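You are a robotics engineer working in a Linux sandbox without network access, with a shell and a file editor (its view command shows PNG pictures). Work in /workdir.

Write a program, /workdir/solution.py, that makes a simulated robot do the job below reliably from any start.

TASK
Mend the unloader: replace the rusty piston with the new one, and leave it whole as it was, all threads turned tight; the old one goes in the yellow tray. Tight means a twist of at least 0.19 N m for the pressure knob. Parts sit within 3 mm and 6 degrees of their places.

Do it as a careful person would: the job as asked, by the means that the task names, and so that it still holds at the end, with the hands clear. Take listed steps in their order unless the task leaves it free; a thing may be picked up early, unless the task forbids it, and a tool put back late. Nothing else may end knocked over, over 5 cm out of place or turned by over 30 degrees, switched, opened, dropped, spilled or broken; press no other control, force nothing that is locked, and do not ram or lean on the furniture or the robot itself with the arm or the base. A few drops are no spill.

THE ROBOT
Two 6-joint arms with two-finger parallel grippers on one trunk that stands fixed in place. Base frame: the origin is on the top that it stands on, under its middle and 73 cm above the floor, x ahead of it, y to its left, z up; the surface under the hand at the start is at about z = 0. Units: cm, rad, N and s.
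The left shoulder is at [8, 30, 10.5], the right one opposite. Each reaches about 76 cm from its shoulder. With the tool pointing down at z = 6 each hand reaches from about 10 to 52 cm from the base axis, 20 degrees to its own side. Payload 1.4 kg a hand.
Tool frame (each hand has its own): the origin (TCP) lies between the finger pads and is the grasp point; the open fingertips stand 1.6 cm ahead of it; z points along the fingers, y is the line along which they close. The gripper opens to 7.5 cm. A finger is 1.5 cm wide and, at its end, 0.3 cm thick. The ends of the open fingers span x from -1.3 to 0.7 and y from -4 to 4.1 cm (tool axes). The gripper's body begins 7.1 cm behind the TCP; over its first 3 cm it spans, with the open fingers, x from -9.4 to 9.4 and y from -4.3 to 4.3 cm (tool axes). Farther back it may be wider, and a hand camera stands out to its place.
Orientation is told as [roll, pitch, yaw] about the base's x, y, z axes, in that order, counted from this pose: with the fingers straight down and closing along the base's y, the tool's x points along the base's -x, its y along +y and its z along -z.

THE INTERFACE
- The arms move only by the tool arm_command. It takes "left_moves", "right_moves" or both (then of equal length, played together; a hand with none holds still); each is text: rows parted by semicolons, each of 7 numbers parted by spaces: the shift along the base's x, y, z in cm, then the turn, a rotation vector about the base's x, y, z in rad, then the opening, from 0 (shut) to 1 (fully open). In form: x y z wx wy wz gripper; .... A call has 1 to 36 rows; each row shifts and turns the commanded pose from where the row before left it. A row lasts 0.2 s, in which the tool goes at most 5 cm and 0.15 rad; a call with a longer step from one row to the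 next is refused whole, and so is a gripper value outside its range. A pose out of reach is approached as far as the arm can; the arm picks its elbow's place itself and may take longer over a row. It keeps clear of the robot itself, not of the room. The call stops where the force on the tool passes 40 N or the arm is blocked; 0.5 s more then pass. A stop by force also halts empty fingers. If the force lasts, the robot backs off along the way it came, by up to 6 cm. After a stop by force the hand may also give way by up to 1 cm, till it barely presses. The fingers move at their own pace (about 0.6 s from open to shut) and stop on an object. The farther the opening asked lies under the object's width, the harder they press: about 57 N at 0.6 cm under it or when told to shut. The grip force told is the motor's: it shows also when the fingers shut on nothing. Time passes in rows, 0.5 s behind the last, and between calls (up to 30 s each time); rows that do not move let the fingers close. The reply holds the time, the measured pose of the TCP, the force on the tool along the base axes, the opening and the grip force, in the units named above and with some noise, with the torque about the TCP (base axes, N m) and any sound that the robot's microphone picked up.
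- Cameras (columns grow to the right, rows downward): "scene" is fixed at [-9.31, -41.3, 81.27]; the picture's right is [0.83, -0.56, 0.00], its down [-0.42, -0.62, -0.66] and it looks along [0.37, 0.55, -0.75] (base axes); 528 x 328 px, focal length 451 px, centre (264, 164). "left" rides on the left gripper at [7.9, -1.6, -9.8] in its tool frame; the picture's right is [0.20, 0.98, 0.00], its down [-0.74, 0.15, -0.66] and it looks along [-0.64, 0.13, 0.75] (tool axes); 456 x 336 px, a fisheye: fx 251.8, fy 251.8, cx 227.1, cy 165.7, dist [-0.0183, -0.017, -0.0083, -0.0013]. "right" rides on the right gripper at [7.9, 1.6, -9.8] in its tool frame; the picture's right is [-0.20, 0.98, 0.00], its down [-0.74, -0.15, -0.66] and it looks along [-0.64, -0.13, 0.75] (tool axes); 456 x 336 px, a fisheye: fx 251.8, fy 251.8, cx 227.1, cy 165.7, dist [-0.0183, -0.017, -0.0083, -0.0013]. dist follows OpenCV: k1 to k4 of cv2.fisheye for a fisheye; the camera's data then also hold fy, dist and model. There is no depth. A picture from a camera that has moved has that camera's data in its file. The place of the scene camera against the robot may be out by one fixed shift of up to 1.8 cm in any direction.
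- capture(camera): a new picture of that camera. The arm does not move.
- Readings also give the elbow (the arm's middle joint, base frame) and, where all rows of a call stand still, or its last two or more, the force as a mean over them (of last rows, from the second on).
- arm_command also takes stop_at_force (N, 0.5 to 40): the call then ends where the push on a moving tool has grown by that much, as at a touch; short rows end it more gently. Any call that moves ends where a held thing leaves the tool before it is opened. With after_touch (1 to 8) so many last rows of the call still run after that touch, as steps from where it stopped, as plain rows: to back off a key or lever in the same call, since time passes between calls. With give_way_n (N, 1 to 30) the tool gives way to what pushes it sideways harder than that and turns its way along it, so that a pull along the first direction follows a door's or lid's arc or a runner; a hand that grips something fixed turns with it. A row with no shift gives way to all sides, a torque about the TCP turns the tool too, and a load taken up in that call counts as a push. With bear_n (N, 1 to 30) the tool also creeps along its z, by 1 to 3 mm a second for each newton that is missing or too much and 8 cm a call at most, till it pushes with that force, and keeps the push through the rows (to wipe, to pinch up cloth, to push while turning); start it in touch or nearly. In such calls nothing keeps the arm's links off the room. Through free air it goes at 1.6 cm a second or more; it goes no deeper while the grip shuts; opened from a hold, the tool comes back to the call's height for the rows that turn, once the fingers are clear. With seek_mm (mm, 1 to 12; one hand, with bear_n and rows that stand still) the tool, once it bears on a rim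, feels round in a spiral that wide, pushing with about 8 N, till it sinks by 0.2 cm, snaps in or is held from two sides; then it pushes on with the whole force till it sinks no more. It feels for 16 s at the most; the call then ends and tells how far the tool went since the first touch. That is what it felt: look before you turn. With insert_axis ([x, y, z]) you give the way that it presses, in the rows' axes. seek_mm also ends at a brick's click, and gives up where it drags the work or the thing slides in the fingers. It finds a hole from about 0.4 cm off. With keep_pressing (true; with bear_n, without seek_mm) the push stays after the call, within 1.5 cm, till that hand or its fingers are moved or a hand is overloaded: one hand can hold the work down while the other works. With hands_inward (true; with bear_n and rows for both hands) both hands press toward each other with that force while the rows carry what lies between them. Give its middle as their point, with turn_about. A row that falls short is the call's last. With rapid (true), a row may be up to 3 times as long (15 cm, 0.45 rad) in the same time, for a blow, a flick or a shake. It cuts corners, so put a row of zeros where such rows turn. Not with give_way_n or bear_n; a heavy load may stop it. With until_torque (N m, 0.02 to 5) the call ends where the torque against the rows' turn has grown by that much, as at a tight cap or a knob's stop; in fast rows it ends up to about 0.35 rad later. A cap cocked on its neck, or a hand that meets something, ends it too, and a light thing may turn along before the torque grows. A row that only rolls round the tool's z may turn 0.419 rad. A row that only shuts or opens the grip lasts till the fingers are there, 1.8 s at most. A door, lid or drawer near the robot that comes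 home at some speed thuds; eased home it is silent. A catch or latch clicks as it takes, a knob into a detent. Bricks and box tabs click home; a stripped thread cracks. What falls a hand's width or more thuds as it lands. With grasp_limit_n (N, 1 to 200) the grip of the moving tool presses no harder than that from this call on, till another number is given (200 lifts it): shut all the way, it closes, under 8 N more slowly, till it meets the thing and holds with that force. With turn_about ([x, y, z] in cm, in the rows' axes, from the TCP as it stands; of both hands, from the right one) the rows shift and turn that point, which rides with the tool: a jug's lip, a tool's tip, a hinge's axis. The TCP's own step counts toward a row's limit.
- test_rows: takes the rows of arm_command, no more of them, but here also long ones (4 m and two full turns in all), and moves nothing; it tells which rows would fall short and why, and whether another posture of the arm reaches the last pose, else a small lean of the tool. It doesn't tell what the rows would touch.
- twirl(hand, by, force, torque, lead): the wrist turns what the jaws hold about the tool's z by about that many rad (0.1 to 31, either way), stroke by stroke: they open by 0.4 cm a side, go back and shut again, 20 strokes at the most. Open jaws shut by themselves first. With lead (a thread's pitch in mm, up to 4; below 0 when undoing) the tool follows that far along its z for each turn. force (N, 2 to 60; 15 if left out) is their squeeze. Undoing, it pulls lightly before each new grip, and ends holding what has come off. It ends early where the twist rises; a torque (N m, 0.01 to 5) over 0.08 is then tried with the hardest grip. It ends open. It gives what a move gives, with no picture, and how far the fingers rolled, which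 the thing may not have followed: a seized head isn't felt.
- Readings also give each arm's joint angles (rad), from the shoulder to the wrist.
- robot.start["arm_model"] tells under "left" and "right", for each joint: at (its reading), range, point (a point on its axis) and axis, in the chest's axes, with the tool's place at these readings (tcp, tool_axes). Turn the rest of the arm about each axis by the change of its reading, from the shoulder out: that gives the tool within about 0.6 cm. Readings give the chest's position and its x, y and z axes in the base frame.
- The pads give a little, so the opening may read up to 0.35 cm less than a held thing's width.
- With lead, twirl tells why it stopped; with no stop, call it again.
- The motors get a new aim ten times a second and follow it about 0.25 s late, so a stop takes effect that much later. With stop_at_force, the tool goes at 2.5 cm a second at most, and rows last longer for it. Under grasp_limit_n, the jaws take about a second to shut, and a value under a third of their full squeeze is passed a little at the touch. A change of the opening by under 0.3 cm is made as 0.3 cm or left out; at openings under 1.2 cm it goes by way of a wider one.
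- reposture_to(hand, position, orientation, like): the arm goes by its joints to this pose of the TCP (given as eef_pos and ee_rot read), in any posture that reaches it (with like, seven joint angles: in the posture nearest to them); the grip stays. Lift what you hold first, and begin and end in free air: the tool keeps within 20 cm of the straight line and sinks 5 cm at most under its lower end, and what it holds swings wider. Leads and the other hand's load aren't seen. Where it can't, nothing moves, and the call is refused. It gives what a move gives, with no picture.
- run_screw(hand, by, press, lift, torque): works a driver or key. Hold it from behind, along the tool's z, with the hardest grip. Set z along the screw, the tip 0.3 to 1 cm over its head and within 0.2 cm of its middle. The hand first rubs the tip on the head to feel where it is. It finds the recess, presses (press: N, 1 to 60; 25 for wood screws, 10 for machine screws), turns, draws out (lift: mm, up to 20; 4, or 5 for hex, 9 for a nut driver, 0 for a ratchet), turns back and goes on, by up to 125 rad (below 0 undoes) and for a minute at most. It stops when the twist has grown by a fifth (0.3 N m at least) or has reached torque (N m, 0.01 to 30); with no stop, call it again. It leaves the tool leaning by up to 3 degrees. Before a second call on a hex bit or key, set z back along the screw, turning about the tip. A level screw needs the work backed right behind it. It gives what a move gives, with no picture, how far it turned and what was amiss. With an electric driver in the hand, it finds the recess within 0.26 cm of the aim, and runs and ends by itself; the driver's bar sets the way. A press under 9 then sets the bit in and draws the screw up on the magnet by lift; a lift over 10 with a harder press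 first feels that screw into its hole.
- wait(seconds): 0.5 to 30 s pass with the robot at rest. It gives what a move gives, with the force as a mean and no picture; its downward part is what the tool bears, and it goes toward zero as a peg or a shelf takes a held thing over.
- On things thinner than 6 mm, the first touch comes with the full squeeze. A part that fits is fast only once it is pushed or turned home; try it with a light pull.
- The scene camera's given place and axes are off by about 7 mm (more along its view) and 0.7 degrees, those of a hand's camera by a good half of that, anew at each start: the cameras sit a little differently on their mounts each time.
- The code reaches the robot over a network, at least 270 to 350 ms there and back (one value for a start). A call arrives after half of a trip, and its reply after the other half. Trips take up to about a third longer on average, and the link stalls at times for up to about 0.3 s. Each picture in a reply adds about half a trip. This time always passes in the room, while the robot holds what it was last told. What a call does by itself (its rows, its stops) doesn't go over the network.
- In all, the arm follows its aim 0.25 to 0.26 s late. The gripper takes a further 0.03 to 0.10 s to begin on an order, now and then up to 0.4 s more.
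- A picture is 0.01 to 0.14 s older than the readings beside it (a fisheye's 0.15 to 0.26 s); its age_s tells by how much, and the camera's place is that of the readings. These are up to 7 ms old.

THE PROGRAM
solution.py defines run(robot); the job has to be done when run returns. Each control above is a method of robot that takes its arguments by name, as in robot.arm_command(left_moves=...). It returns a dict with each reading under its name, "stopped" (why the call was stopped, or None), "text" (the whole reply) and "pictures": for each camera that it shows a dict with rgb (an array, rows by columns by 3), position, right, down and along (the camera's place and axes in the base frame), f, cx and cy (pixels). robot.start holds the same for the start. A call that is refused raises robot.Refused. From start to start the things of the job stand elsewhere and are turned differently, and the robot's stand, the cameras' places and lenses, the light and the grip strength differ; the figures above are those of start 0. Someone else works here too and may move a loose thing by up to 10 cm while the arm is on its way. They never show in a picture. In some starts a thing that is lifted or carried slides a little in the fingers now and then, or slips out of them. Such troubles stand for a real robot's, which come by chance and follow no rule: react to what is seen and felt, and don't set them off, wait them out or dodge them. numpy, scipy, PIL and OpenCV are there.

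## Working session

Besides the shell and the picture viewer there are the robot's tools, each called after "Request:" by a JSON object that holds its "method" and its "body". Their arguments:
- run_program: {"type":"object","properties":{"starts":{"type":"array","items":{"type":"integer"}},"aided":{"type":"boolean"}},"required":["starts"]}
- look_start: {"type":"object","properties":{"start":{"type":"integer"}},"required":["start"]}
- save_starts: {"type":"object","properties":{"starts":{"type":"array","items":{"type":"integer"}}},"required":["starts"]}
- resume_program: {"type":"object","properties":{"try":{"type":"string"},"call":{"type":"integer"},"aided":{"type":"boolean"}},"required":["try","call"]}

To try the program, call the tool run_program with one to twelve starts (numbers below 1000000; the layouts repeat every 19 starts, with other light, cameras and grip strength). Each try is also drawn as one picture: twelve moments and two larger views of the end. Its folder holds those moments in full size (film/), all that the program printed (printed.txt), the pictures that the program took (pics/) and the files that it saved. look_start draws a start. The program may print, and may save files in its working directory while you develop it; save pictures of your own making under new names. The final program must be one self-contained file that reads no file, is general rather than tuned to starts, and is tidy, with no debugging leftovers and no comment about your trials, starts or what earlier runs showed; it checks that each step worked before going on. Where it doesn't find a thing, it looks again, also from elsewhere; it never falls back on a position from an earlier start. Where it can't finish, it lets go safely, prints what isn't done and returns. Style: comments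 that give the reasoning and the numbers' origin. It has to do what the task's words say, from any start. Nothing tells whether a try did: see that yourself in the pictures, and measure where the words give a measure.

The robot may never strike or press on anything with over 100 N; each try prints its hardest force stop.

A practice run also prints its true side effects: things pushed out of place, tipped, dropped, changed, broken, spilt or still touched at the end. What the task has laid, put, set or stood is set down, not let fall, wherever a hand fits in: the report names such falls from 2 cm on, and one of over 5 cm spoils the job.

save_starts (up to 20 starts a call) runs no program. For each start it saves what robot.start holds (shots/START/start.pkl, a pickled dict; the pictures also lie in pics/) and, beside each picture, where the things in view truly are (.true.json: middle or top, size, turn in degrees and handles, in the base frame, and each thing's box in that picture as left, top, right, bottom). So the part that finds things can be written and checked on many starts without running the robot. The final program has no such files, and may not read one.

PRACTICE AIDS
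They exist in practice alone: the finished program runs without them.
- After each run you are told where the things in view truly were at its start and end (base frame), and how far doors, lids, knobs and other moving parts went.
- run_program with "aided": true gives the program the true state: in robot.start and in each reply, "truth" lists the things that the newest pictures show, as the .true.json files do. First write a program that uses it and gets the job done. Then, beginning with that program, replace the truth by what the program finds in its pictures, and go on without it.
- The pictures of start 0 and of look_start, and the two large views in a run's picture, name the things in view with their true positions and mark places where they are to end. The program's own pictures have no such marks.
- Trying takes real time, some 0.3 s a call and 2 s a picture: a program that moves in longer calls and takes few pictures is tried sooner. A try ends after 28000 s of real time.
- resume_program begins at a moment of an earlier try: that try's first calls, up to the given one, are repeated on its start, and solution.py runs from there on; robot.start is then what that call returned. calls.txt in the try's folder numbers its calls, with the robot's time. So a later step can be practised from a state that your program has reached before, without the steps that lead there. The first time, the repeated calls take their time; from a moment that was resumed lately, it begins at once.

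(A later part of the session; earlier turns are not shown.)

```bash
cd /workdir && cat src/60_job.py
```

```text
# ------------------------------------------------------------------------------ the job

TRANSIT = 7.0  # nothing travels lower, since the knob (6 cm) may have been moved into the way
TIGHT = 0.5  # N m read at the wrist: the 0.19 asked for, plus the joint's friction, plus margin


class Job:
    def __init__(self, robot):
        self.robot = robot
        self.arms = [Arm(robot, "left"), Arm(robot, "right")]
        self.knob, self.spring, self.guide, self.old, self.new = self.parts = make_parts()
        self.bench = self.main = self.helper = self.out = None

    def mend(self):
        self.survey()
        for part in (self.knob, self.spring, self.guide):
            self.take(self.main, part)
            self.park(self.main, part)
        self.take(self.main, self.old)
        self.scrap(self.main, self.old)
        for part in (self.new, self.guide, self.spring, self.knob):
            self.take(self.main, part)
            self.insert(self.main, part)
        self.rest(self.main)

    # --- getting about

    def rest_pose(self, arm):
        """Folded up in front of its own shoulder, out of the other arm's way."""
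        return Pose(at(arm.base + [15.0, 3.0 * np.sign(arm.base[1]), 0.0], 16.0), 0.0)

    def rest(self, arm):
        if self.bench is None or self.out is not arm:
            arm.follow(arm.path(arm.pose(), self.rest_pose(arm), step=3.5))
        else:
            self.travel(arm, self.rest_pose(arm))
            self.out = None

    def route(self, arm, goal):
        """Up, across and down to the goal, as low as is clear of everything; or None."""
        here = arm.pose()
        lowest = TRANSIT + here.point[2] - arm.skin(here._replace(tilt=np.zeros(3)))[:, 2].min()
        for height in np.arange(max(lowest, min(here.point[2], goal.point[2])), 24.0, 1.0):
            up, over = (pose._replace(point=at(pose.point, max(height, pose.point[2]))) for pose in (here, goal))
            probes = arm.path(up, over, step=1.0)
            if probes is None:
                return None
            opening = max(arm.opening, arm.grip)
            if all(self.bench.clearance(arm.skin(pose, opening)) > 1.2 for pose in probes[1:] or probes):
                legs = [arm.path(here, up, step=1.5), arm.path(up, over), arm.path(over, goal, step=1.5)]
                # A row of standstill at each corner keeps the lagging arm from cutting it.
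                return None if None in legs else [pose for leg in legs for pose in leg + leg[-1:]]
        return None

    def travel(self, arm, goal):
        if self.out not in (None, arm):
            self.rest(self.out)
        self.out = arm
        for _ in range(3):
            poses = self.route(arm, goal)
            if poses is None:
                raise Failed(f"the {arm.side} hand has no clear way to {np.round(goal.point, 1)}")
            arm.trim *= 0.5  # most of it was friction, which the next move changes
            if arm.follow(poses):
                return
        raise Failed(f"the {arm.side} hand is stopped on its way to {np.round(goal.point, 1)}")

    def straight(self, arm, goal, step=1.0):
        """A slow, short move along a line that the caller knows to be free."""
        poses = arm.path(arm.pose(), goal, step)
        if poses is None:
            raise Failed(f"the {arm.side} hand cannot reach {np.round(goal.point, 1)}")
        arm.follow(poses)

    def choose_spin(self, arm, point, rise, opening, part):
        """The turn of the hand at a point that is clearest of other things and lets it rise
        straight up; None if the hand does not reach the point or does not fit there."""
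        now, best, best_score = arm.pose().spin, None, -np.inf
        for spin in span(1.8, 0.15):
            pose = Pose(point, spin)
            raised = arm.leaned(Pose(point + rise * UP, spin), 0.25) if arm.slack(pose) > 0.05 else None
            if raised is None:
                continue
            position, axes = arm.tool_at(pose)
            # The camera's line of sight to the fingers must be free as well.
            sight = np.linspace(0.45, 1.0, 8)[:, None] * arm.mount[0]
            gap = self.bench.clearance(
                position + np.vstack([hand_points(opening), sight]) @ axes.T, without=part)
            limit = 0.2 if part.place == "valve" or apart(point, self.bench.valve.foot) < 1 else 2.0
            score = min(gap, limit) - 12 * length(raised.tilt) - 0.15 * abs(spin - now) - 0.1 * abs(spin)
            if (gap > 0.4 or limit < 1) and score > best_score:
                best, best_score = spin, score
        return best

    # --- looking

    def look(self, arm):
        return self.bench.colour(arm.look())

    def scene(self):
        view = View(self.robot.capture(camera="scene")["pictures"]["scene"])
        if self.bench is not None:
            return self.bench.colour(view)
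        places = grid(np.arange(10.0, 36.0), span(20.0, 1.0))
        balance(view, places[view.sees(places)])
        return view

    def survey(self):
        """Find the valve, calibrate both arms on it, and find the leaflet and the tray."""
        scenes = [self.scene()]
        for arm in self.arms:
            arm.grip = FULL_OPENING
            self.rest(arm)
        scenes.append(self.scene())
        valve = find_valve(scenes[1], self.knob) or find_valve(scenes[0], self.knob)
        if valve is None:
            raise Failed("the valve is nowhere to be seen")
        self.bench = Bench(valve, self.parts)
        self.knob.solid = self.knob.placed(at(valve.foot, KNOB_SEAT))
        self.main, self.helper = sorted(self.arms, key=lambda arm: apart(arm.base, valve.foot))
        views = self.calibrate(self.helper) + self.calibrate(self.main)
        self.bench.origin = at(self.main.tool()[0] - self.main.read[0], 0.0)
        self.bench.leaflet = find_leaflet(views + scenes, self.bench) or self.bench.leaflet
        self.bench.tray = find_tray(views + scenes, self.bench)
        self.new.solid = self.first_piston(views, scenes)

    def first_piston(self, views, scenes):
        return None

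    def calibrate(self, arm):
        """Look at the valve from all round and fit the arm's model to what it shows."""
        valve, looks, sharp = self.bench.valve, [], None
        # The first look is from well clear, as the valve's place may be 3 cm off until then.
        for swing, back, height in ((0.0, 9.0, 16.0), (0.8, 7.0, 13.8), (1.6, 2.5, 13.8), (0.0, 1.0, 13.8),
                                    (-1.6, 2.5, 13.8), (-0.8, 7.0, 13.8)):
            yaw = arm.bearing(valve.foot) + swing
            point = at(valve.foot - back * heading(yaw), height)
            pose = arm.leaned(Pose(point, yaw - arm.bearing(point)), 0.5 if looks else 0.8)
            if pose is None or self.route(arm, pose) is None:
                continue
            self.travel(arm, pose)
            view = self.look(arm)
            looks.append((view, arm.read))
            # In the mean of the pictures the fingers stay sharp and all else blurs.
            sharp = copy(view)
            sharp.rgb = np.mean([view.rgb for view, _ in looks], 0)
            self.bench.colour(sharp)
            arm.mount = measure_mount(sharp, arm.told_mount) or arm.mount
            if anchor_on_knob(arm.placed(view, arm.tool()), valve, self.bench.solids()):
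                information = sight_valve(view, valve, self.bench.solids(), (1.0, 0.1), with_disc=True)
                if information is not None:
                    arm.note_sighting(view, information)
                    arm.calibrate(valve)
        if arm is self.main and len(arm.sightings) < 3:
            raise Failed("the valve does not show well enough to steer by")
        now, views = arm.read, []
        for view, arm.read in looks:
            views.append(arm.placed(view, arm.tool()))
        arm.read = now
        return views

    def look_at_valve(self, arm):
        """Look, and take the arm's last bit of error here out by the valve's plate."""
        view = self.look(arm)
        solids = self.bench.solids() + ([] if arm.load is None else [arm.held()])
        eye, axes = view.eye, view.axes
        if sight_valve(view, self.bench.valve, solids, (0.2, 0.003)) is not None:
            top = at(self.bench.valve.foot, 7.0)
            arm.shift = arm.shift + top - (eye + axes @ view.axes.T @ (top - view.eye))
        return arm.placed(view, arm.tool())

    def measure_load(self, arm, part, view):
        position, axes = arm.tool()
        solid = find_load(view, part, arm.held(), axes)
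        arm.load = part.placed((solid.foot - position) @ axes, solid.axis @ axes)

    # --- taking

    def take(self, arm, part):
        if part.place == "valve":
            self.take_from_valve(arm, part)
        else:
            self.take_from_bench(arm, part)

    def open_for(self, part):
        """An opening that leaves 1.3 cm on each side of the part's widest place."""
        return min(2 * max(radius for radius, _, _ in part.sections) + 2.6, FULL_OPENING)

    def grasp(self, arm, part):
        """Shut the fingers on a part. True if the grip reads its width."""
        arm.set_grip(0.0)
        if abs(arm.opening - part.width) > 0.22:
            return False
        position, axes = arm.tool()
        # The fingers centre the part between them and square it to their pads.
        foot, axis = (part.solid.foot - position) @ axes, part.solid.axis @ axes
        arm.load = part.placed(foot * [1, 0, 1], unit(axis * [1, 0, 1]))
        part.place, part.solid = "hand", None
        return True

    def take_from_valve(self, arm, part):
        foot = self.bench.valve.foot
        if part is not self.knob:
            part.solid = part.placed(at(foot, part.seat))
        point = part.solid.foot + part.hold * UP
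        spin = -1.7 if part is self.knob else self.choose_spin(
            arm, point, part.clear - part.seat + 0.3, self.open_for(part), part)
        arm.grip = self.open_for(part)
        self.travel(arm, Pose(at(foot, part.solid.foot[2] + part.height + FINGERTIP + 1.0), spin))
        self.look_at_valve(arm)
        if part is self.knob:
            self.unscrew(arm)
        else:
            pose = Pose(point, spin)
            self.straight(arm, pose)
            arm.settle(pose, 0.1)
            self.look_at_valve(arm)
            arm.settle(pose, 0.1)
            if not self.grasp(arm, part):
                raise Failed(f"the grip reads {arm.opening} on the {part.name}")
            self.look(arm)
        below = {self.knob: self.spring, self.spring: self.guide, self.guide: self.old}.get(part)
        if below is not None:
            below.solid = below.placed(at(foot, below.seat))
            self.old.solid = self.old.placed(at(foot, self.old.seat))
        self.straight(arm, Pose(at(foot, part.clear + 0.8), arm.pose().spin), 0.5)
        self.measure_load(arm, part, self.look_at_valve(arm))

    def take_from_bench(self, arm, part):
        for _ in range(4):
            point = part.solid.foot + part.hold * UP
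            spin = self.choose_spin(arm, point, 1.0, self.open_for(part), part)
            if spin is None:
                raise Failed(f"the {part.name} is out of reach")
            arm.grip = self.open_for(part)
            self.travel(arm, Pose(at(point, max(part.height + FINGERTIP + 1.5, 7.0)), spin))
            solid = find_part(self.look(arm), part, self.bench, point, 12.0)
            if solid is None:
                raise Failed(f"the {part.name} is not there")
            part.solid = solid
            if apart(solid.foot, point) > 1.0:
                continue
            pose = Pose(solid.foot + part.hold * UP, spin)
            self.straight(arm, pose._replace(point=at(pose.point, arm.pose().point[2])))
            self.straight(arm, pose)
            arm.settle(pose, 0.15)
            solid = find_part(self.look(arm), part, self.bench, point, 12.0)
            if solid is None:
                raise Failed(f"the {part.name} is not there")
            part.solid = solid
            if apart(solid.foot, pose.point) > 1.0:
                continue
            arm.settle(Pose(solid.foot + part.hold * UP, spin), 0.12)
            if not self.grasp(arm, part):
                raise Failed(f"the grip reads {arm.opening} on the {part.name}")
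            self.look(arm)
            self.straight(arm, Pose(arm.pose().point + 3.0 * UP, spin))
            self.measure_load(arm, part, self.look(arm))
            return
        raise Failed(f"the {part.name} is not there")

    # --- putting down

    def press_down(self, arm, pose, lowest, steer_above=-np.inf):
        """Go down from a pose in steps till something holds the tip up; gives the pose asked last.

        The arm is a spring of about 3.5 N a cm, so a step or two too many press with 2 N.
        """
        height = arm.pose().point[2]
        while height > lowest:
            pose = pose._replace(point=pose.point - 0.4 * UP)
            arm.follow([pose])
            height, before = arm.pose().point[2], height
            if before - height < 0.14 and height - pose.point[2] > 0.45:
                break
            if height > steer_above:
                arm.trim += 0.6 * arm.error(pose) * [1, 1, 0, 1, 1, 1]
        return pose

    def let_go(self, arm, part, place):
        """Take the load off the arm, so that it does not spring, and open the fingers."""
        pose = arm.pose()
        arm.trim *= 0.5
        arm.follow([pose._replace(point=pose.point - 0.1 * UP)])
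        part.place, part.solid, arm.load = place, arm.held(), None
        arm.set_grip(self.open_for(part))

    def set_down(self, arm, part, spot, spin, place):
        floor = spot[2]
        pose = Pose(spot + 0.7 * UP, spin)
        self.straight(arm, pose)
        self.press_down(arm, pose, floor - 0.8)
        self.let_go(arm, part, place)
        part.solid = part.placed(at(part.solid.foot, floor))
        pose = arm.pose()
        self.straight(arm, Pose(at(pose.point, floor + part.height + FINGERTIP + 1.5), pose.spin))
        part.solid = find_part(self.look(arm), part, self.bench, part.solid.foot, 3.0) or part.solid

    def parking_spots(self, arm):
        """Free spots, the best first: clear of all else, and near the valve and the arm."""
        bench = self.bench
        spots = bench.places(1.5)
        gaps = [bench.room(spots) - 4.5, bench.to_tray(spots) - 3.0, bench.to_plate(spots) - 3.5,
                apart(spots, bench.valve.foot) - 8.0]
        gaps += [apart(spots, part.solid.foot) - 5.0 for part in self.parts if part.solid is not None]
        gaps += [apart(spots, spot) - 4.0 for spot in bench.taken]
        gap = np.min(gaps, 0)
        score = (np.minimum(gap, 2.5) - 0.2 * apart(spots, bench.valve.foot)
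                 - 0.25 * np.maximum(abs(apart(spots, arm.base) - 29.0) - 9.0, 0))
        order = np.argsort(-score)
        return spots[order[gap[order] > 0]]

    def park(self, arm, part):
        for spot in self.parking_spots(arm)[:40]:
            spin = self.choose_spin(arm, spot, 1.0, self.open_for(part), part)
            if spin is None:
                continue
            self.travel(arm, Pose(at(spot, TRANSIT), spin))
            view = self.look(arm)
            self.measure_load(arm, part, view)
            if is_bare(view, spot, 3.0, [arm.held()]):
                return self.set_down(arm, part, spot, spin, "bench")
            self.bench.taken.append(spot)
        raise Failed(f"there is no free spot for the {part.name}")

    def scrap(self, arm, part):
        for _ in range(4):
            tray = self.bench.tray
            spots = tray.centre + grid(span(2.0, 1.0), span(3.5, 1.0), [TRAY_FLOOR]) @ turn(tray.yaw * UP).T
            for spot in spots[np.argsort(apart(spots, tray.centre))]:
                spin = self.choose_spin(arm, spot, 1.0, self.open_for(part), part)
                if spin is not None:
                    break
            else:
                raise Failed("the tray is out of reach")
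            self.travel(arm, Pose(at(spot, TRANSIT), spin))
            view = self.look(arm)
            self.measure_load(arm, part, view)
            self.bench.tray = find_tray([view], self.bench) or tray
            if box_distance(spot, *self.bench.tray, TRAY_HALF, 9.0) < -2.3:
                return self.set_down(arm, part, spot, spin, "tray")
        raise Failed("the tray is not there")

    # --- fitting

    def wiggle(self, arm, pose, radius):
        """Circle round a pose that presses lightly. True if the part sank."""
        height = arm.pose().point[2]
        ring = radius * heading(np.linspace(0, 2.25 * np.pi, 10))
        arm.follow([pose._replace(point=pose.point + offset) for offset in ring] + [pose])
        return arm.pose().point[2] < height - 0.2

    def lower_in(self, arm, part, pose):
        """Lower a part that hangs over the valve. True if it came down to its seat."""
        for _ in range(4):
            pose = self.press_down(arm, pose, part.seat - 0.8, steer_above=part.entry - 0.2)
            near_seat = arm.pose().point[2] < part.seat + 0.22
            # Friction swallows some 1.5 mm of each circle.
            if not any(self.wiggle(arm, pose, radius) for radius in ((0.3,) if near_seat else (0.3, 0.45, 0.6))):
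                break
        return abs(arm.pose().point[2] - part.seat) < 0.3

    def insert(self, arm, part):
        foot = self.bench.valve.foot
        spin = 1.7 if part is self.knob else self.choose_spin(
            arm, at(foot, part.seat), part.clear - part.seat + 0.6, self.open_for(part), part)
        hover = Pose(at(foot, part.clear + 0.7), spin)
        self.travel(arm, hover)
        for _ in range(4):
            for _ in range(2):
                self.measure_load(arm, part, self.look_at_valve(arm))
                arm.settle(arm.leaned(hover, 0.5), 0.08)
            pose = Pose(at(foot, part.entry + 0.7), spin)
            if part.clear > part.entry + 1.0:
                self.straight(arm, pose, 0.4)
            else:
                pose = hover
            if self.lower_in(arm, part, pose):
                break
            self.straight(arm, hover, 0.5)
        else:
            raise Failed(f"the {part.name} does not go in")
        if part is self.knob:
            self.screw_on(arm)
        else:
            self.let_go(arm, part, "valve")
            part.solid = part.placed(at(foot, part.seat))
        self.look_at_valve(arm)
        self.straight(arm, Pose(at(foot, part.solid.foot[2] + part.height + FINGERTIP + 1.0), arm.pose().spin))
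        self.look_at_valve(arm)

    # --- the knob

    def stroke_range(self, arm):
        """The least and the most spin that the wrist allows round the knob."""
        point = at(self.bench.valve.foot, KNOB_SEAT + self.knob.hold + 1.0)
        spins = [spin for spin in span(2.2, 0.05) if arm.leaned(Pose(point, spin), 0.04) is not None]
        return spins[0] + 0.1, spins[-1] - 0.1

    def grip_knob(self, arm, spin, risen):
        """Swing the open hand round the knob, which has risen so far, and take hold of it."""
        knob = self.knob
        knob.solid = knob.placed(at(self.bench.valve.foot, KNOB_SEAT + risen))
        pose = Pose(knob.solid.foot + knob.hold * UP, spin)
        arm.follow(arm.path(arm.pose(), pose, step=1.0, angle=0.3), rapid=True)
        arm.settle(pose, 0.15, tries=2)
        if not self.grasp(arm, knob):
            raise Failed(f"the grip reads {arm.opening} on the knob")

    def free_knob(self, arm):
        self.knob.place, self.knob.solid, arm.load = "valve", arm.held(), None
        arm.set_grip(FULL_OPENING)

    def unscrew(self, arm):
        low, high = self.stroke_range(arm)
        risen = 0.0
        for _ in range(14):
            self.grip_knob(arm, low, risen)
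            start = arm.pose()
            rise = min((high - low) / (2 * np.pi) * THREAD_PITCH, THREAD_TRAVEL - risen)
            end = Pose(start.point + rise * UP, high)
            arm.follow(arm.path(start, end, angle=0.25), rapid=True)
            height = arm.pose().point[2]
            # A pull of about 3 N lifts it once it has left the thread.
            arm.follow(arm.path(end, end._replace(point=end.point + 0.9 * UP), step=0.45))
            if arm.pose().point[2] > height + 0.4:
                return
            risen += rise
            self.free_knob(arm)
        raise Failed("the knob does not come off")

    def screw_on(self, arm):
        low, high = self.stroke_range(arm)
        turned = 0.0
        for stroke in range(12):
            if stroke:
                self.grip_knob(arm, high, max(THREAD_TRAVEL - turned / (2 * np.pi) * THREAD_PITCH, 0.0))
            start = arm.pose()
            # It is pressed down lightly, so that the thread takes.
            pose, firm = start._replace(point=start.point - 0.5 * UP), 0
            while pose.spin > low and firm < 2:
                # The wrist twists by 9 N m a rad, and the knob stiffens over its last 0.17 rad.
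                # So near the thread's end the steps are shorter than that, and shorter still in it.
                free = THREAD_TURN - 1.0 - turned - (start.spin - pose.spin)
                step = 0.025 if arm.twist > 0.17 else max(free, 0.13)
                end = pose._replace(spin=max(pose.spin - step, low))
                arm.follow([pose] + arm.path(pose, end, angle=0.25), rapid=True)
                pose, firm = end, firm + 1 if arm.twist > TIGHT else 0
            turned += start.spin - arm.pose().spin
            if firm == 2:
                print("turned", turned)
                self.let_go(arm, self.knob, "valve")
                self.knob.solid = self.knob.placed(at(self.bench.valve.foot, KNOB_SEAT))
                return
            self.free_knob(arm)
        raise Failed("the knob does not get tight")


def run(robot):
    job = Job(robot)
    job.mend()
```

```bash
cd /workdir && cat src/20_view.py src/30_find.py
```

```text
# ---------------------------------------------------------------------------- pictures

# Points along edges, the direction out of the thing at each, and the layer to look in.
Outline = namedtuple("Outline", "points outward layers")
# The shift and turn that bring an outline onto its edges, the share of its points that
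# found one, and the information matrix of the six numbers.
Fit = namedtuple("Fit", "shift turn share information")


def outline_of(points, outward, layer):
    return Outline(points, np.broadcast_to(outward, points.shape), np.full(len(points), layer))


def joined(outlines):
    return Outline(*map(np.concatenate, zip(*outlines)))


def kept(outline, keep):
    return Outline(*(column[keep] for column in outline))


def picture_axes(picture):
    columns = np.array([picture["right"], picture["down"], picture["along"]]).T
    return Rotation.from_matrix(columns).as_matrix()


class View:
    """A picture and the camera that took it; a hand's camera also knows its mount and grip."""

    def __init__(self, picture, mount=None, opening=None):
        self.rgb = np.asarray(picture["rgb"], np.float32)
        self.size = np.array(self.rgb.shape[1::-1])
        self.focal = np.array([picture["f"], picture.get("fy", picture["f"])])
        self.centre = np.array([picture["cx"], picture["cy"]])
        self.dist = picture["dist"] if picture.get("model") == "fisheye" else None
        self.eye, self.axes = np.array(picture["position"], float), picture_axes(picture)
        self.mount, self.opening = mount, opening
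        self.set_colours(np.median(self.rgb, (0, 1)))

    def set_colours(self, grey):
        """Make the layers, in units of the bench's grey, which takes out light and cast."""
        red, green, blue = np.moveaxis(cv2.GaussianBlur(self.rgb, (0, 0), 0.6) / (grey + 1), -1, 0)
        bright = (red + green + blue) / 3
        faint_green = 5 * cv2.GaussianBlur(green - (red + blue) / 2, (0, 0), 0.8)  # for the O-ring
        self.layers = np.array([bright, -bright, red - (green + blue) / 2, blue - (red + green) / 2,
                                (red + green) / 2 - blue, faint_green, bright], np.float32)

    def _lens(self, angle):
        return 1 + sum(k * angle ** (2 * n + 2) for n, k in enumerate(self.dist))

    def project(self, points):
        local = (points - self.eye) @ self.axes
        if self.dist is None:
            scale = 1 / np.maximum(local[..., 2], 1e-6)
        else:
            radius = length(local[..., :2]) + 1e-12
            angle = np.minimum(np.arctan2(radius, local[..., 2]), 1.3)  # the lens ends sooner
            scale = angle * self._lens(angle) / radius
        return self.centre + self.focal * local[..., :2] * scale[..., None]

    def rays(self, pixels):
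        flat = (pixels - self.centre) / self.focal
        angle = radius = length(flat)[..., None]
        if self.dist is None:
            angle = np.arctan(radius)
        else:
            for _ in range(8):
                angle = radius / self._lens(np.minimum(angle, 1.3))
        return np.concatenate([unit(flat) * np.sin(angle), np.cos(angle)], -1) @ self.axes.T

    def on_level(self, pixels, z):
        """Where the pixels' rays meet the level plane at height z."""
        rays = self.rays(pixels)
        return self.eye + rays * (z - self.eye[2]) / np.minimum(rays[..., 2:], -1e-6)

    def sample(self, layers, pixels):
        """Layer values at an array of pixels with two leading axes."""
        u, v = np.moveaxis(np.clip(pixels, 1, self.size - 2), -1, 0)
        stack = self.layers.reshape(-1, self.size[0])
        return cv2.remap(stack, np.float32(u), np.float32(v + layers * self.size[1]), cv2.INTER_CUBIC)

    def value(self, layer, points):
        """A layer's values where a list of points shows."""
        pixels = self.project(points).reshape(-1, 2)
        padded = np.resize(pixels, (len(pixels) // 1000 + 1, 1000, 2))
        return self.sample(layer, padded).ravel()[:len(pixels)].reshape(points.shape[:-1])

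    def sees(self, points, solids=(), margin=0.15):
        """Which points are in the picture and hidden by neither the hand nor the solids."""
        pixels = self.project(points)
        seen = ((pixels > 3) & (pixels < self.size - 4)).all(-1)
        if self.dist is not None:
            seen &= length(pixels - self.centre) < 0.49 * self.size[0]  # the fisheye's circle
        if self.mount is not None:
            eye, axes = self.mount
            lines = (points[seen] - self.eye) @ self.axes @ axes.T
            # The hand lies between 5 and 15 cm from its camera.
            steps = np.minimum(np.arange(5.0, 15.1, 0.4), length(lines)[:, None] - 2 * margin)
            along = eye + unit(lines)[:, None] * steps[..., None]
            seen[seen] = ~inside_hand(along, self.opening, margin).any(1)
        for solid in solids:
            seen &= ~solid.crosses(self.eye, points, margin)
        return seen

    def edges(self, outline):
        """An outline's pixels and their outward normals in the picture."""
        pixels = self.project(outline.points)
        rays = unit(outline.points - self.eye)
        return pixels, unit(self.project(outline.points + 0.01 * np.cross(
            rays, np.cross(outline.outward, rays))) - pixels)


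def squared_to_sight(points, tangents, outward, eye):
    """The direction out of an edge that is square both to the edge and to the sight line."""
    normals = unit(np.cross(tangents, points - eye))
    return normals * np.where((normals * outward).sum(-1) < 0, -1, 1)[:, None]


def circle_outline(centre, axis, radius, layer, eye, count):
    side = unit(np.cross(axis, centre - eye) + 1e-6 * X)
    spokes = heading((np.arange(count) + 0.5) * 2 * np.pi / count) @ [side, np.cross(axis, side), axis]
    points = centre + radius * spokes
    return outline_of(points, squared_to_sight(points, np.cross(axis, spokes), spokes, eye), layer)


def contrast(view, outline, pixels, normals, gap, free=None):
    """For each row of pixels, how well it parts the inside from the outside, from -1 to 1.

    Each point counts up to a step of 0.2 greys, so that a few strong edges cannot win.
    With a mask, only free pixels count; a row may lose a third of its points unpunished.
    """
    steps = (view.sample(outline.layers, pixels - gap * normals)
             - view.sample(outline.layers, pixels + gap * normals))
    steps = np.clip(np.where(outline.layers == STEEL, abs(steps), steps) / 0.2, -1, 1)
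    if free is None:
        return steps.mean(1)
    counts = cv2.remap(free, np.float32(pixels), None, cv2.INTER_NEAREST)
    return (steps * counts).sum(1) / np.maximum(counts.sum(1), 0.67 * steps.shape[1])


def strongest_edges(view, layers, pixels, normals, reach):
    """Offset along its normal (pixels) and strength of the best edge near each pixel."""
    offsets = span(reach + 1, 0.5)
    line = pixels[:, None] + offsets[:, None] * normals[:, None]
    aside = normals[:, None, ::-1] * [1, -1]
    profile = np.mean([view.sample(layers[:, None], line + k * aside) for k in (-1, 0, 1)], 0)
    fall = profile[:, :-2] - profile[:, 2:]
    fall = np.where(layers[:, None] == STEEL, abs(fall), fall)
    best = 1 + np.argmax(fall[:, 1:-1] * np.exp(-0.5 * (offsets[2:-2] / reach) ** 2), 1)
    before, peak, after = (fall[np.arange(len(best)), best + k] for k in (-1, 0, 1))
    fraction = 0.5 * (before - after) / np.minimum(before - 2 * peak + after, -1e-9)
    return offsets[best + 1] + 0.5 * np.clip(fraction, -1, 1), peak


def fit_outline(view, outline, pivot, sigma, axes=np.eye(3), reaches=(5, 3, 2, 2)):
    """Move an outline rigidly onto the picture's edges.

    sigma is the doubt in its shift along and its turn about the given axes through the pivot.
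    """
    prior = np.diag(1 / np.square(sigma))
    move, information = np.zeros(6), np.zeros((6, 6))
    if len(outline.points) < 10:
        return Fit(move[:3], np.eye(3), 0.0, information)

    def moved():
        spin = turn(axes @ move[3:])
        points = (outline.points - pivot) @ spin.T + pivot + axes @ move[:3]
        return Outline(points, outline.outward @ spin.T, outline.layers)

    for reach in reaches:
        pixels, normals = view.edges(moved())
        offsets, strength = strongest_edges(view, outline.layers, pixels, normals, reach)
        targets = pixels + offsets[:, None] * normals
        # Grain alone makes falls of about 0.015 greys a pixel; from 0.07 on an edge is sure.
        trust = np.clip((strength - 0.015) / 0.055, 0, 1)
        for _ in range(4):
            points = moved().points
            misses = [((view.project(points + nudge) - targets) * normals).sum(1)
                      for nudge in np.vstack([np.zeros(3), 1e-3 * np.eye(3)])]
            miss, slopes = misses[0], (np.array(misses[1:]) - misses[0]).T / 1e-3
            jacobian = np.hstack([slopes @ axes, np.cross(points - pivot, slopes) @ axes])
            # Neighbouring points share their errors, so each counts as good to 0.6 pixel only.
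            weights = trust / (1 + (4 * miss / reach) ** 2) / 0.6 ** 2
            information = jacobian.T @ (jacobian * weights[:, None])
            move -= np.linalg.solve(information + prior, jacobian.T @ (weights * miss) + prior @ move)
    share = np.mean((abs(miss) < 0.8) & (trust > 0.1))
    return Fit(axes @ move[:3], turn(axes @ move[3:]), share, information)


def shifted_onto_edges(view, outline, shifts, gap):
    """The outline at the best of the given shifts, and that shift."""
    pixels = view.project(outline.points + shifts[:, None])
    shift = shifts[np.argmax(contrast(view, outline, pixels, view.edges(outline)[1], gap))]
    return outline._replace(points=outline.points + shift), shift


def measure_mount(view, nominal):
    """The camera's true place and axes in the tool frame, from its view of the open fingers."""
    view.eye, view.axes = nominal
    share = (np.arange(7) + 0.5)[:, None, None] / 7
    runs = np.diff(FINGER_OUTLINE, axis=0)
    points = (FINGER_OUTLINE[:-1] + share * runs).reshape(-1, 3) + view.opening / 2 * Y
    fingers = []
    for side in (1, -1):
        corners, tangents = points * [1, side, 1], np.tile(runs, (7, 1)) * [1, side, 1]
        fingers.append(outline_of(corners, side * unit(np.cross(corners - view.eye, tangents)), DARK))
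    # The mount is off by about 4 mm and 0.4 degrees, by the robot's data.
    shifts = grid(span(0.96, 0.12), span(0.7, 0.1), span(0.96, 0.12))
    outline, shift = shifted_onto_edges(view, joined(fingers), shifts, 2.5)
    fit = fit_outline(view, outline, view.eye + shift, [0.4] * 3 + [0.005] * 3, reaches=(4, 3, 2, 2))
    if fit.share < 0.6:
        return None
    return view.eye - fit.turn.T @ (shift + fit.shift), fit.turn.T @ view.axes


# ------------------------------------------------------------------------ finding things

DISC_TOP = KNOB_SEAT + DISC_HEIGHT


def plate_outline(valve, eye):
    """The dark foot plate's edge and its four bright washers."""
    outlines = []
    for across, along in ((0, 1), (1, 0)):
        for side in (1, -1):
            outward = side * valve.axes[:, across]
            # The far edge shows by its top, the near one by its bottom.
            z = PLATE_TOP if (eye - valve.foot) @ outward < PLATE_HALF[across] else 0.0
            points = (at(valve.foot, z) + PLATE_HALF[across] * outward
                      + span(PLATE_HALF[along] - 0.3, 0.36)[:, None] * valve.axes[:, along])
            outlines.append(outline_of(
                points, squared_to_sight(points, valve.axes[:, along], outward, eye), DARK))
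    for corner in grid([1, -1], [1, -1], [1]):
        centre = valve.foot + valve.axes @ (corner * WASHER_AT)
        outlines.append(circle_outline(centre, UP, WASHER_RADIUS, BRIGHT, eye, 8))
    return joined(outlines)


def visible(view, outline, solids):
    return kept(outline, view.sees(outline.points, solids))


def red_discs(view):
    """Places of red spots that are as large as the disc of a screwed-on knob would be there."""
    red = view.layers[RED] > 0.55 * view.layers[BRIGHT] + 0.2
    _, _, stats, centres = cv2.connectedComponentsWithStats(red.astype(np.uint8))
    discs = []
    for area, centre in zip(stats[1:, cv2.CC_STAT_AREA], centres[1:]):
        top = view.on_level(centre, DISC_TOP)
        rim = view.project(top + DISC_RADIUS * heading(np.arange(16) * np.pi / 8))
        if area > 15 and 0.55 < area / (cv2.contourArea(np.float32(rim)) + 1) < 1.9:
            discs.append(top)
    return discs


def find_valve(view, knob):
    """The valve with its knob on, anywhere within the arms' reach, or None.

    The leaflet shows printed valves too, but those have white paper round their plates.
    """
    best, best_score = None, 0.3
    for top in red_discs(view):
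        if not (8 < top[0] < 50 and abs(top[1]) < 30):
            continue
        for yaw in span(np.pi / 2, 0.05):
            valve = Valve(at(top, 0.0), yaw)
            outline = visible(view, plate_outline(valve, view.eye),
                              valve.solids() + [knob.placed(at(top, KNOB_SEAT))])
            outline = kept(outline, outline.layers == DARK)
            if len(outline.points) < 25:
                continue
            pixels, normals = view.edges(outline)
            rows = view.project(outline.points + grid(span(0.6, 0.3), span(0.6, 0.3))[:, None])
            round_it = view.value(BRIGHT, outline.points + 1.2 * outline.outward)
            score = contrast(view, outline, rows, normals, 1.5).max() - 2 * np.mean(round_it > 1.4)
            if score > best_score:
                best, best_score = valve, score
    return best


def move_camera(view, pivot, shift, spin):
    """Move the camera so that a thing that seemed shifted and turned about a pivot no longer does."""
    view.eye = pivot + spin.T @ (view.eye - pivot - shift)
    view.axes = spin.T @ view.axes


def anchor_on_knob(view, valve, solids):
    """Correct a camera that is still some cm and degrees off. True if the disc was seen."""
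    top = at(valve.foot, DISC_TOP)
    discs = [disc for disc in red_discs(view) if apart(disc, top) < 6]
    if not discs:
        return False
    move_camera(view, top, min(discs, key=lambda disc: apart(disc, top)) - top, np.eye(3))
    outline = visible(view, plate_outline(valve, view.eye), solids)
    if len(outline.points) < 30:
        return False
    # The robot's data allow 6 degrees (0.1 rad); the valve's yaw is only rough so far.
    spins = np.array([turn(vector) for vector in grid(span(0.12, 0.015), span(0.12, 0.015), span(0.16, 0.02))])
    rows = view.project((outline.points - top) @ spins.transpose(0, 2, 1) + top)
    scores = contrast(view, outline, rows, view.edges(outline)[1], 2.0)
    move_camera(view, top, np.zeros(3), spins[np.argmax(scores)])
    return True


def sight_valve(view, valve, solids, sigma, with_disc=False):
    """Correct the view's camera on the valve. Gives the last fit's information, or None."""
    pivot = at(valve.foot, NECK_TOP)
    outline = visible(view, plate_outline(valve, view.eye), solids)
    if len(outline.points) < 30:
        return None
    if with_disc:
        disc = circle_outline(at(valve.foot, DISC_TOP), UP, DISC_RADIUS, RED, view.eye, 36)
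        outline = joined([outline, visible(view, disc, ())])
    fit = fit_outline(view, outline, pivot, np.repeat(sigma, 3), reaches=(5, 4, 3, 2, 2))
    if fit.share < 0.65:
        return None
    move_camera(view, pivot, fit.shift, fit.turn)
    return fit.information


def part_outline(part, solid, eye, step=0.22):
    """The silhouette of a part, and the marks on its top if that faces the camera."""
    across = np.cross(solid.axis, np.cross(eye - solid.foot, solid.axis))
    facing = unit(across)
    outlines = []
    for radius, low, high in solid.sections:
        for end in (low, high):
            rim = circle_outline(solid.foot + end * solid.axis, solid.axis, radius, part.layer,
                                 eye, 2 * round(np.pi * radius / step))
            # Out of the cylinder is away from its middle, also where a rim is seen edge-on.
            away = rim.points - solid.foot - (low + high) / 2 * solid.axis
            outlines.append(rim._replace(outward=rim.outward * np.sign((rim.outward * away).sum(1))[:, None]))
        cosine = radius / max(length(across), radius)
        for side in (1, -1):
            spoke = cosine * facing + side * np.sqrt(1 - cosine ** 2) * np.cross(solid.axis, facing)
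            heights = np.arange(low + step / 2, high, step)[:, None]
            outlines.append(outline_of(solid.foot + heights * solid.axis + radius * spoke, spoke, part.layer))
    outline = joined(outlines)
    outlines = [kept(outline, ~solid.crosses(eye, outline.points + 0.04 * outline.outward, beyond=True))]
    for radius, height, layer in part.marks:
        centre = solid.foot + height * solid.axis
        mark = circle_outline(centre, solid.axis, radius, layer, eye, 2 * round(np.pi * radius / step))
        proud = mark.points + 0.02 * (unit(mark.points - centre) + (1 if height else -1) * solid.axis)
        outlines.append(kept(mark, ~solid.crosses(eye, proud)))
    return joined(outlines)


def fit_part(view, part, solid, sigma, axes=np.eye(3), solids=(), reaches=(4, 3, 2, 2)):
    """The part moved onto its edges in the picture."""
    fit = fit_outline(view, visible(view, part_outline(part, solid, view.eye), solids),
                      solid.middle, sigma, axes, reaches)
    return part.about(solid.middle + fit.shift, fit.turn @ solid.axis)
```

```bash
cd /workdir && cat src/40_arm.py
```

```text
# ----------------------------------------------------------------------------- the arms

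# Where the hand's tip is (the TCP, or the foot of the part that it holds), how far the
# hand is turned from pointing away from its shoulder, and its tilt as a rotation vector.
Pose = namedtuple("Pose", "point spin tilt", defaults=[np.zeros(3)])
# A camera pose that the valve gave, how well it is known, and the joint angles read with it.
Sighting = namedtuple("Sighting", "eye axes whitening angles")


class Arm:
    """One arm: its model, the model's calibration, and its moves in true coordinates."""

    def __init__(self, robot, side):
        self.robot, self.side = robot, side
        model = robot.start["arm_model"][side]
        chest = np.array(robot.start["chest position"])
        self.joints = [n for n, (low, high) in enumerate(model["range"]) if high > low]
        self.home, self.limits, points, axes = (
            np.array(model[key], float)[self.joints] for key in ("at", "range", "point", "axis"))
        self.pivots, self.hinges = points + chest, unit(axes)
        self.home_tool = (model["tcp"] + chest,
                          Rotation.from_matrix(np.transpose(model["tool_axes"])).as_matrix())
        self.base = self.pivots[0]

        self.offsets, self.shift = np.zeros(6), np.zeros(3)  # the errors of the readings
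        self.sightings = []
        self.empty()
        self.take_readings(robot.start)
        self.aim = self.read  # the commanded pose, in the readings' terms
        self.trim = np.zeros(6)  # how far it has to lie off the wanted pose, for sag and friction
        self.grip = self.opening

        picture, (position, axes) = robot.start["pictures"][side], self.read
        self.told_mount = ((picture["position"] - position) @ axes, axes.T @ picture_axes(picture))
        self.mount = self.told_mount

    # --- model

    def forward(self, angles):
        """The tool's position and axes at these joint angles, and the Jacobian."""
        spin, shift, hinges, pivots = np.eye(3), np.zeros(3), [], []
        for hinge, pivot, angle in zip(self.hinges, self.pivots, angles - self.home):
            hinges.append(spin @ hinge)
            pivots.append(spin @ pivot + shift)
            spin = spin @ turn(hinge * angle)
            shift = pivots[-1] - spin @ pivot
        position = spin @ self.home_tool[0] + shift
        jacobian = np.hstack([np.cross(hinges, position - pivots), hinges]).T
        return position, spin @ self.home_tool[1], jacobian

    def inverse(self, position, axes):
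        """The joint angles for a tool pose, and whether they reach it."""
        angles = self.home.copy()
        for joint, angle in ((0, self.bearing(position)), (5, self.spin_of(position, axes))):
            angles[joint] += angle * np.sign(self.hinges[joint][2])
        for _ in range(25):
            now, now_axes, jacobian = self.forward(angles)
            error = np.r_[position - now, turn_of(axes @ now_axes.T)]
            if length(error[:3]) < 1e-3 and length(error[3:]) < 1e-4:
                return angles, True
            step = np.linalg.lstsq(jacobian, error, rcond=None)[0]
            angles += step * min(1, 0.5 / abs(step).max())
        return angles, False

    def bearing(self, point):
        return np.arctan2(point[1] - self.base[1], point[0] - self.base[0])

    def spin_of(self, point, axes):
        ahead = -axes[:, 0] + np.cross(axes[:, 1], UP)
        return (np.arctan2(ahead[1], ahead[0]) - self.bearing(point) + np.pi) % (2 * np.pi) - np.pi

    def tool(self):
        """The tool's true position and axes."""
        position, axes, _ = self.forward(self.inverse(*self.read)[0] + self.offsets)
        return position + self.shift, axes

    def as_read(self, position, axes):
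        """What the readings show when the tool truly is at this pose."""
        return self.forward(self.inverse(position - self.shift, axes)[0] - self.offsets)[:2]

    def calibrate(self, valve):
        """Find the joint offsets and the shift that explain all sightings of the valve."""
        pivot = at(valve.foot, NECK_TOP)
        # The wrist's joints carry the error of several degrees that the robot's data tell of.
        # The first joint also takes up the error in the valve's yaw.
        sigma = np.r_[np.radians([3.0, 0.5, 0.5, 4.0, 2.5, 2.5]), 4.0, 4.0, 4.0]

        def misses(scaled):
            errors, rows = scaled * sigma, [scaled]
            for sighting in self.sightings:
                position, axes, _ = self.forward(sighting.angles + errors[:6])
                spin = axes @ self.mount[1] @ sighting.axes.T
                seems = position + errors[6:] + axes @ self.mount[0] + spin @ (pivot - sighting.eye)
                rows.append(sighting.whitening @ np.r_[seems - pivot, turn_of(spin)])
            return np.concatenate(rows)

        result = least_squares(misses, np.r_[self.offsets, self.shift] / sigma, loss="soft_l1", f_scale=2.0)
        self.offsets, self.shift = np.split(result.x * sigma, [6])

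    def note_sighting(self, view, information):
        # Play in the joints leaves about 0.6 mm and 0.15 degrees that no offset explains.
        spread = np.linalg.inv(information + 1e-3 * np.eye(6)) + np.diag(np.repeat([0.06, 0.003], 3) ** 2)
        whitening = np.linalg.cholesky(np.linalg.inv(spread)).T
        self.sightings.append(Sighting(view.eye, view.axes, whitening, self.inverse(*self.read)[0]))

    # --- poses of the tip

    def empty(self):
        self.load, self.pitch, self.tip = None, 0.0, np.zeros(3)

    def hold(self, load, pitch=None):
        """Note the Solid in the fingers (tool axes) and the tool's pitch for setting it down.

        Poses now tell where its underside is, and count as untilted at that pitch.
        """
        self.load, self.pitch = load, pitch_of(load) if pitch is None else pitch
        self.tip = load.middle + load.extent(downward(self.pitch)) * downward(self.pitch)

    def tool_at(self, pose):
        axes = (turn(pose.tilt) @ turn((self.bearing(pose.point) + pose.spin) * UP)
                @ TOOL_DOWN @ turn(-self.pitch * Y))
        return pose.point - axes @ self.tip, axes

    def pose(self):
        position, axes = self.tool()
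        point, axes = position + axes @ self.tip, axes @ turn(self.pitch * Y)
        tilt = unit(np.cross(axes[:, 2], UP)) * np.arccos(np.clip(-axes[2, 2], -1, 1))
        return Pose(point, self.spin_of(point, turn(-tilt) @ axes), tilt)

    def slack(self, pose):
        """How far the joints stay from their limits at a pose (below 0: out of reach)."""
        position, axes = self.tool_at(pose)
        angles, reached = self.inverse(position - self.shift, axes)
        angles -= self.offsets
        return min((angles - self.limits[:, 0]).min(), (self.limits[:, 1] - angles).min()) if reached else -0.15

    def leaned(self, pose, most):
        """The pose with the outward lean that it needs to be reached, or None beyond the most.

        The wrist cannot point the fingers straight down high above the bench or far out.
        """
        lean = 0.0
        while lean <= most:
            tried = pose._replace(tilt=pose.tilt + lean * np.cross(heading(self.bearing(pose.point)), UP))
            lacking = 0.035 - self.slack(tried)
            if lacking <= 0:
                return tried
            lean += np.clip(0.7 * lacking, 0.008, 0.1)
        return None

    def path(self, start, end, step=2.5, lean=0.8, angle=0.13):
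        """Poses, one for each row, along a straight line; None if one is out of reach."""
        swing = end.spin + self.bearing(end.point) - start.spin - self.bearing(start.point)
        count = int(np.ceil(max(length(end.point - start.point) / step, 1,
                                np.hypot(swing, length(end.tilt - start.tilt)) / angle)))
        poses = []
        for share in np.arange(1, count + 1) / count:
            poses.append(self.leaned(Pose(*(a + share * (b - a) for a, b in zip(start, end))), lean))
            if poses[-1] is None:
                return None
        return poses

    def skin(self, pose, opening=None):
        """Points on the hand and on what it holds, at a pose."""
        points = hand_points(self.opening if opening is None else opening)
        if self.load is not None:
            points = np.vstack([points, self.load.skin()])
        position, axes = self.tool_at(pose)
        return position + points @ axes.T

    def held(self):
        """The Solid in the fingers, in the base frame."""
        return self.load.from_axes(*self.tool())

    # --- commands

    def take_readings(self, reply):
        def reading(name):
            return np.array(reply[f"{self.side}_{name}"], float)

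        self.read = reading("eef_pos"), Rotation.from_euler("xyz", reading("ee_rot")).as_matrix() @ TOOL_DOWN
        self.opening, self.twist = float(reading("opening")), reading("wrist_torque")[2]

    def moves(self, rows):
        return {f"{self.side}_moves": ";".join(
            " ".join(f"{number:.5f}" for number in [*row, self.grip / FULL_OPENING]) for row in rows)}

    def row_to(self, pose):
        """The shift and turn that take the command to a pose, and the command then."""
        position, axes = self.as_read(*self.tool_at(pose))
        aim = position + self.trim[:3], turn(self.trim[3:]) @ axes
        return np.r_[aim[0] - self.aim[0], turn_of(aim[1] @ self.aim[1].T)], aim

    def permits(self, pose):
        """Near its own foot the arm may be in the hand's way; the robot knows."""
        return (apart(pose.point, self.base) > 20.0 or "no clear posture" not in
                self.robot.test_rows(**self.moves([self.row_to(pose)[0]]))["text"])

    def send(self, rows, **options):
        """Play rows of shifts and turns. False if they were stopped or fell short."""
        for first in range(0, len(rows), 36):
            before = self.opening
            reply = self.robot.arm_command(**self.moves(rows[first:first + 36]), **options)
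            self.take_readings(reply)
            whole = not reply["stopped"] and "out of reach" not in reply["text"]
            if not whole:
                self.aim = self.read  # the robot has done the same
            if self.load is not None and (self.opening < before - 0.5 or "left the tool" in reply["text"]):
                raise Lost
            if not whole:
                return False
        return True

    def follow(self, poses, **options):
        """Move through the poses, a row for each unless that would be too long."""
        rows, longest = [], np.array([4.5, 0.4 if options.get("rapid") else 0.145])
        for pose in poses:
            step, self.aim = self.row_to(pose)
            count = 1 + int(max(length(step.reshape(2, 3)) / longest))
            rows += [step / count] * count
        return self.send(rows, **options)

    def error(self, pose):
        """The shift and the turn that the hand lacks to a pose."""
        now, (position, axes) = self.tool(), self.tool_at(pose)
        return np.r_[position - now[0], turn_of(axes @ now[1].T)]

    def settle(self, pose, within, tries=5):
        """Trim the command until the tip is so near the pose; sticking joints need some tries."""
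        for _ in range(tries):
            miss = self.pose().point - pose.point
            error = self.error(pose)
            if length(miss[:2]) < within and abs(miss[2]) < 1.3 * within and length(error[3:]) < 0.015:
                return
            self.trim = np.clip(self.trim + error, *np.outer([-1, 1], np.repeat([1.5, 0.06], 3)))
            self.follow([pose])

        self.grip = min(opening, FULL_OPENING)
        self.send([np.zeros(6)])
        if self.grip > self.opening + 0.3:  # the fingers are sometimes late
            self.send([np.zeros(6)])

    def look(self):
        picture = self.robot.capture(camera=self.side)["pictures"][self.side]
        # A picture tells the tool's latest pose through the camera's place.
        axes = picture_axes(picture) @ self.told_mount[1].T
        self.read = picture["position"] - axes @ self.told_mount[0], axes
        return self.placed(View(picture, self.mount, self.opening), self.tool())

    def placed(self, view, tool):
        view.mount = self.mount
        view.eye, view.axes = tool[0] + tool[1] @ self.mount[0], tool[1] @ self.mount[1]
        return view
```

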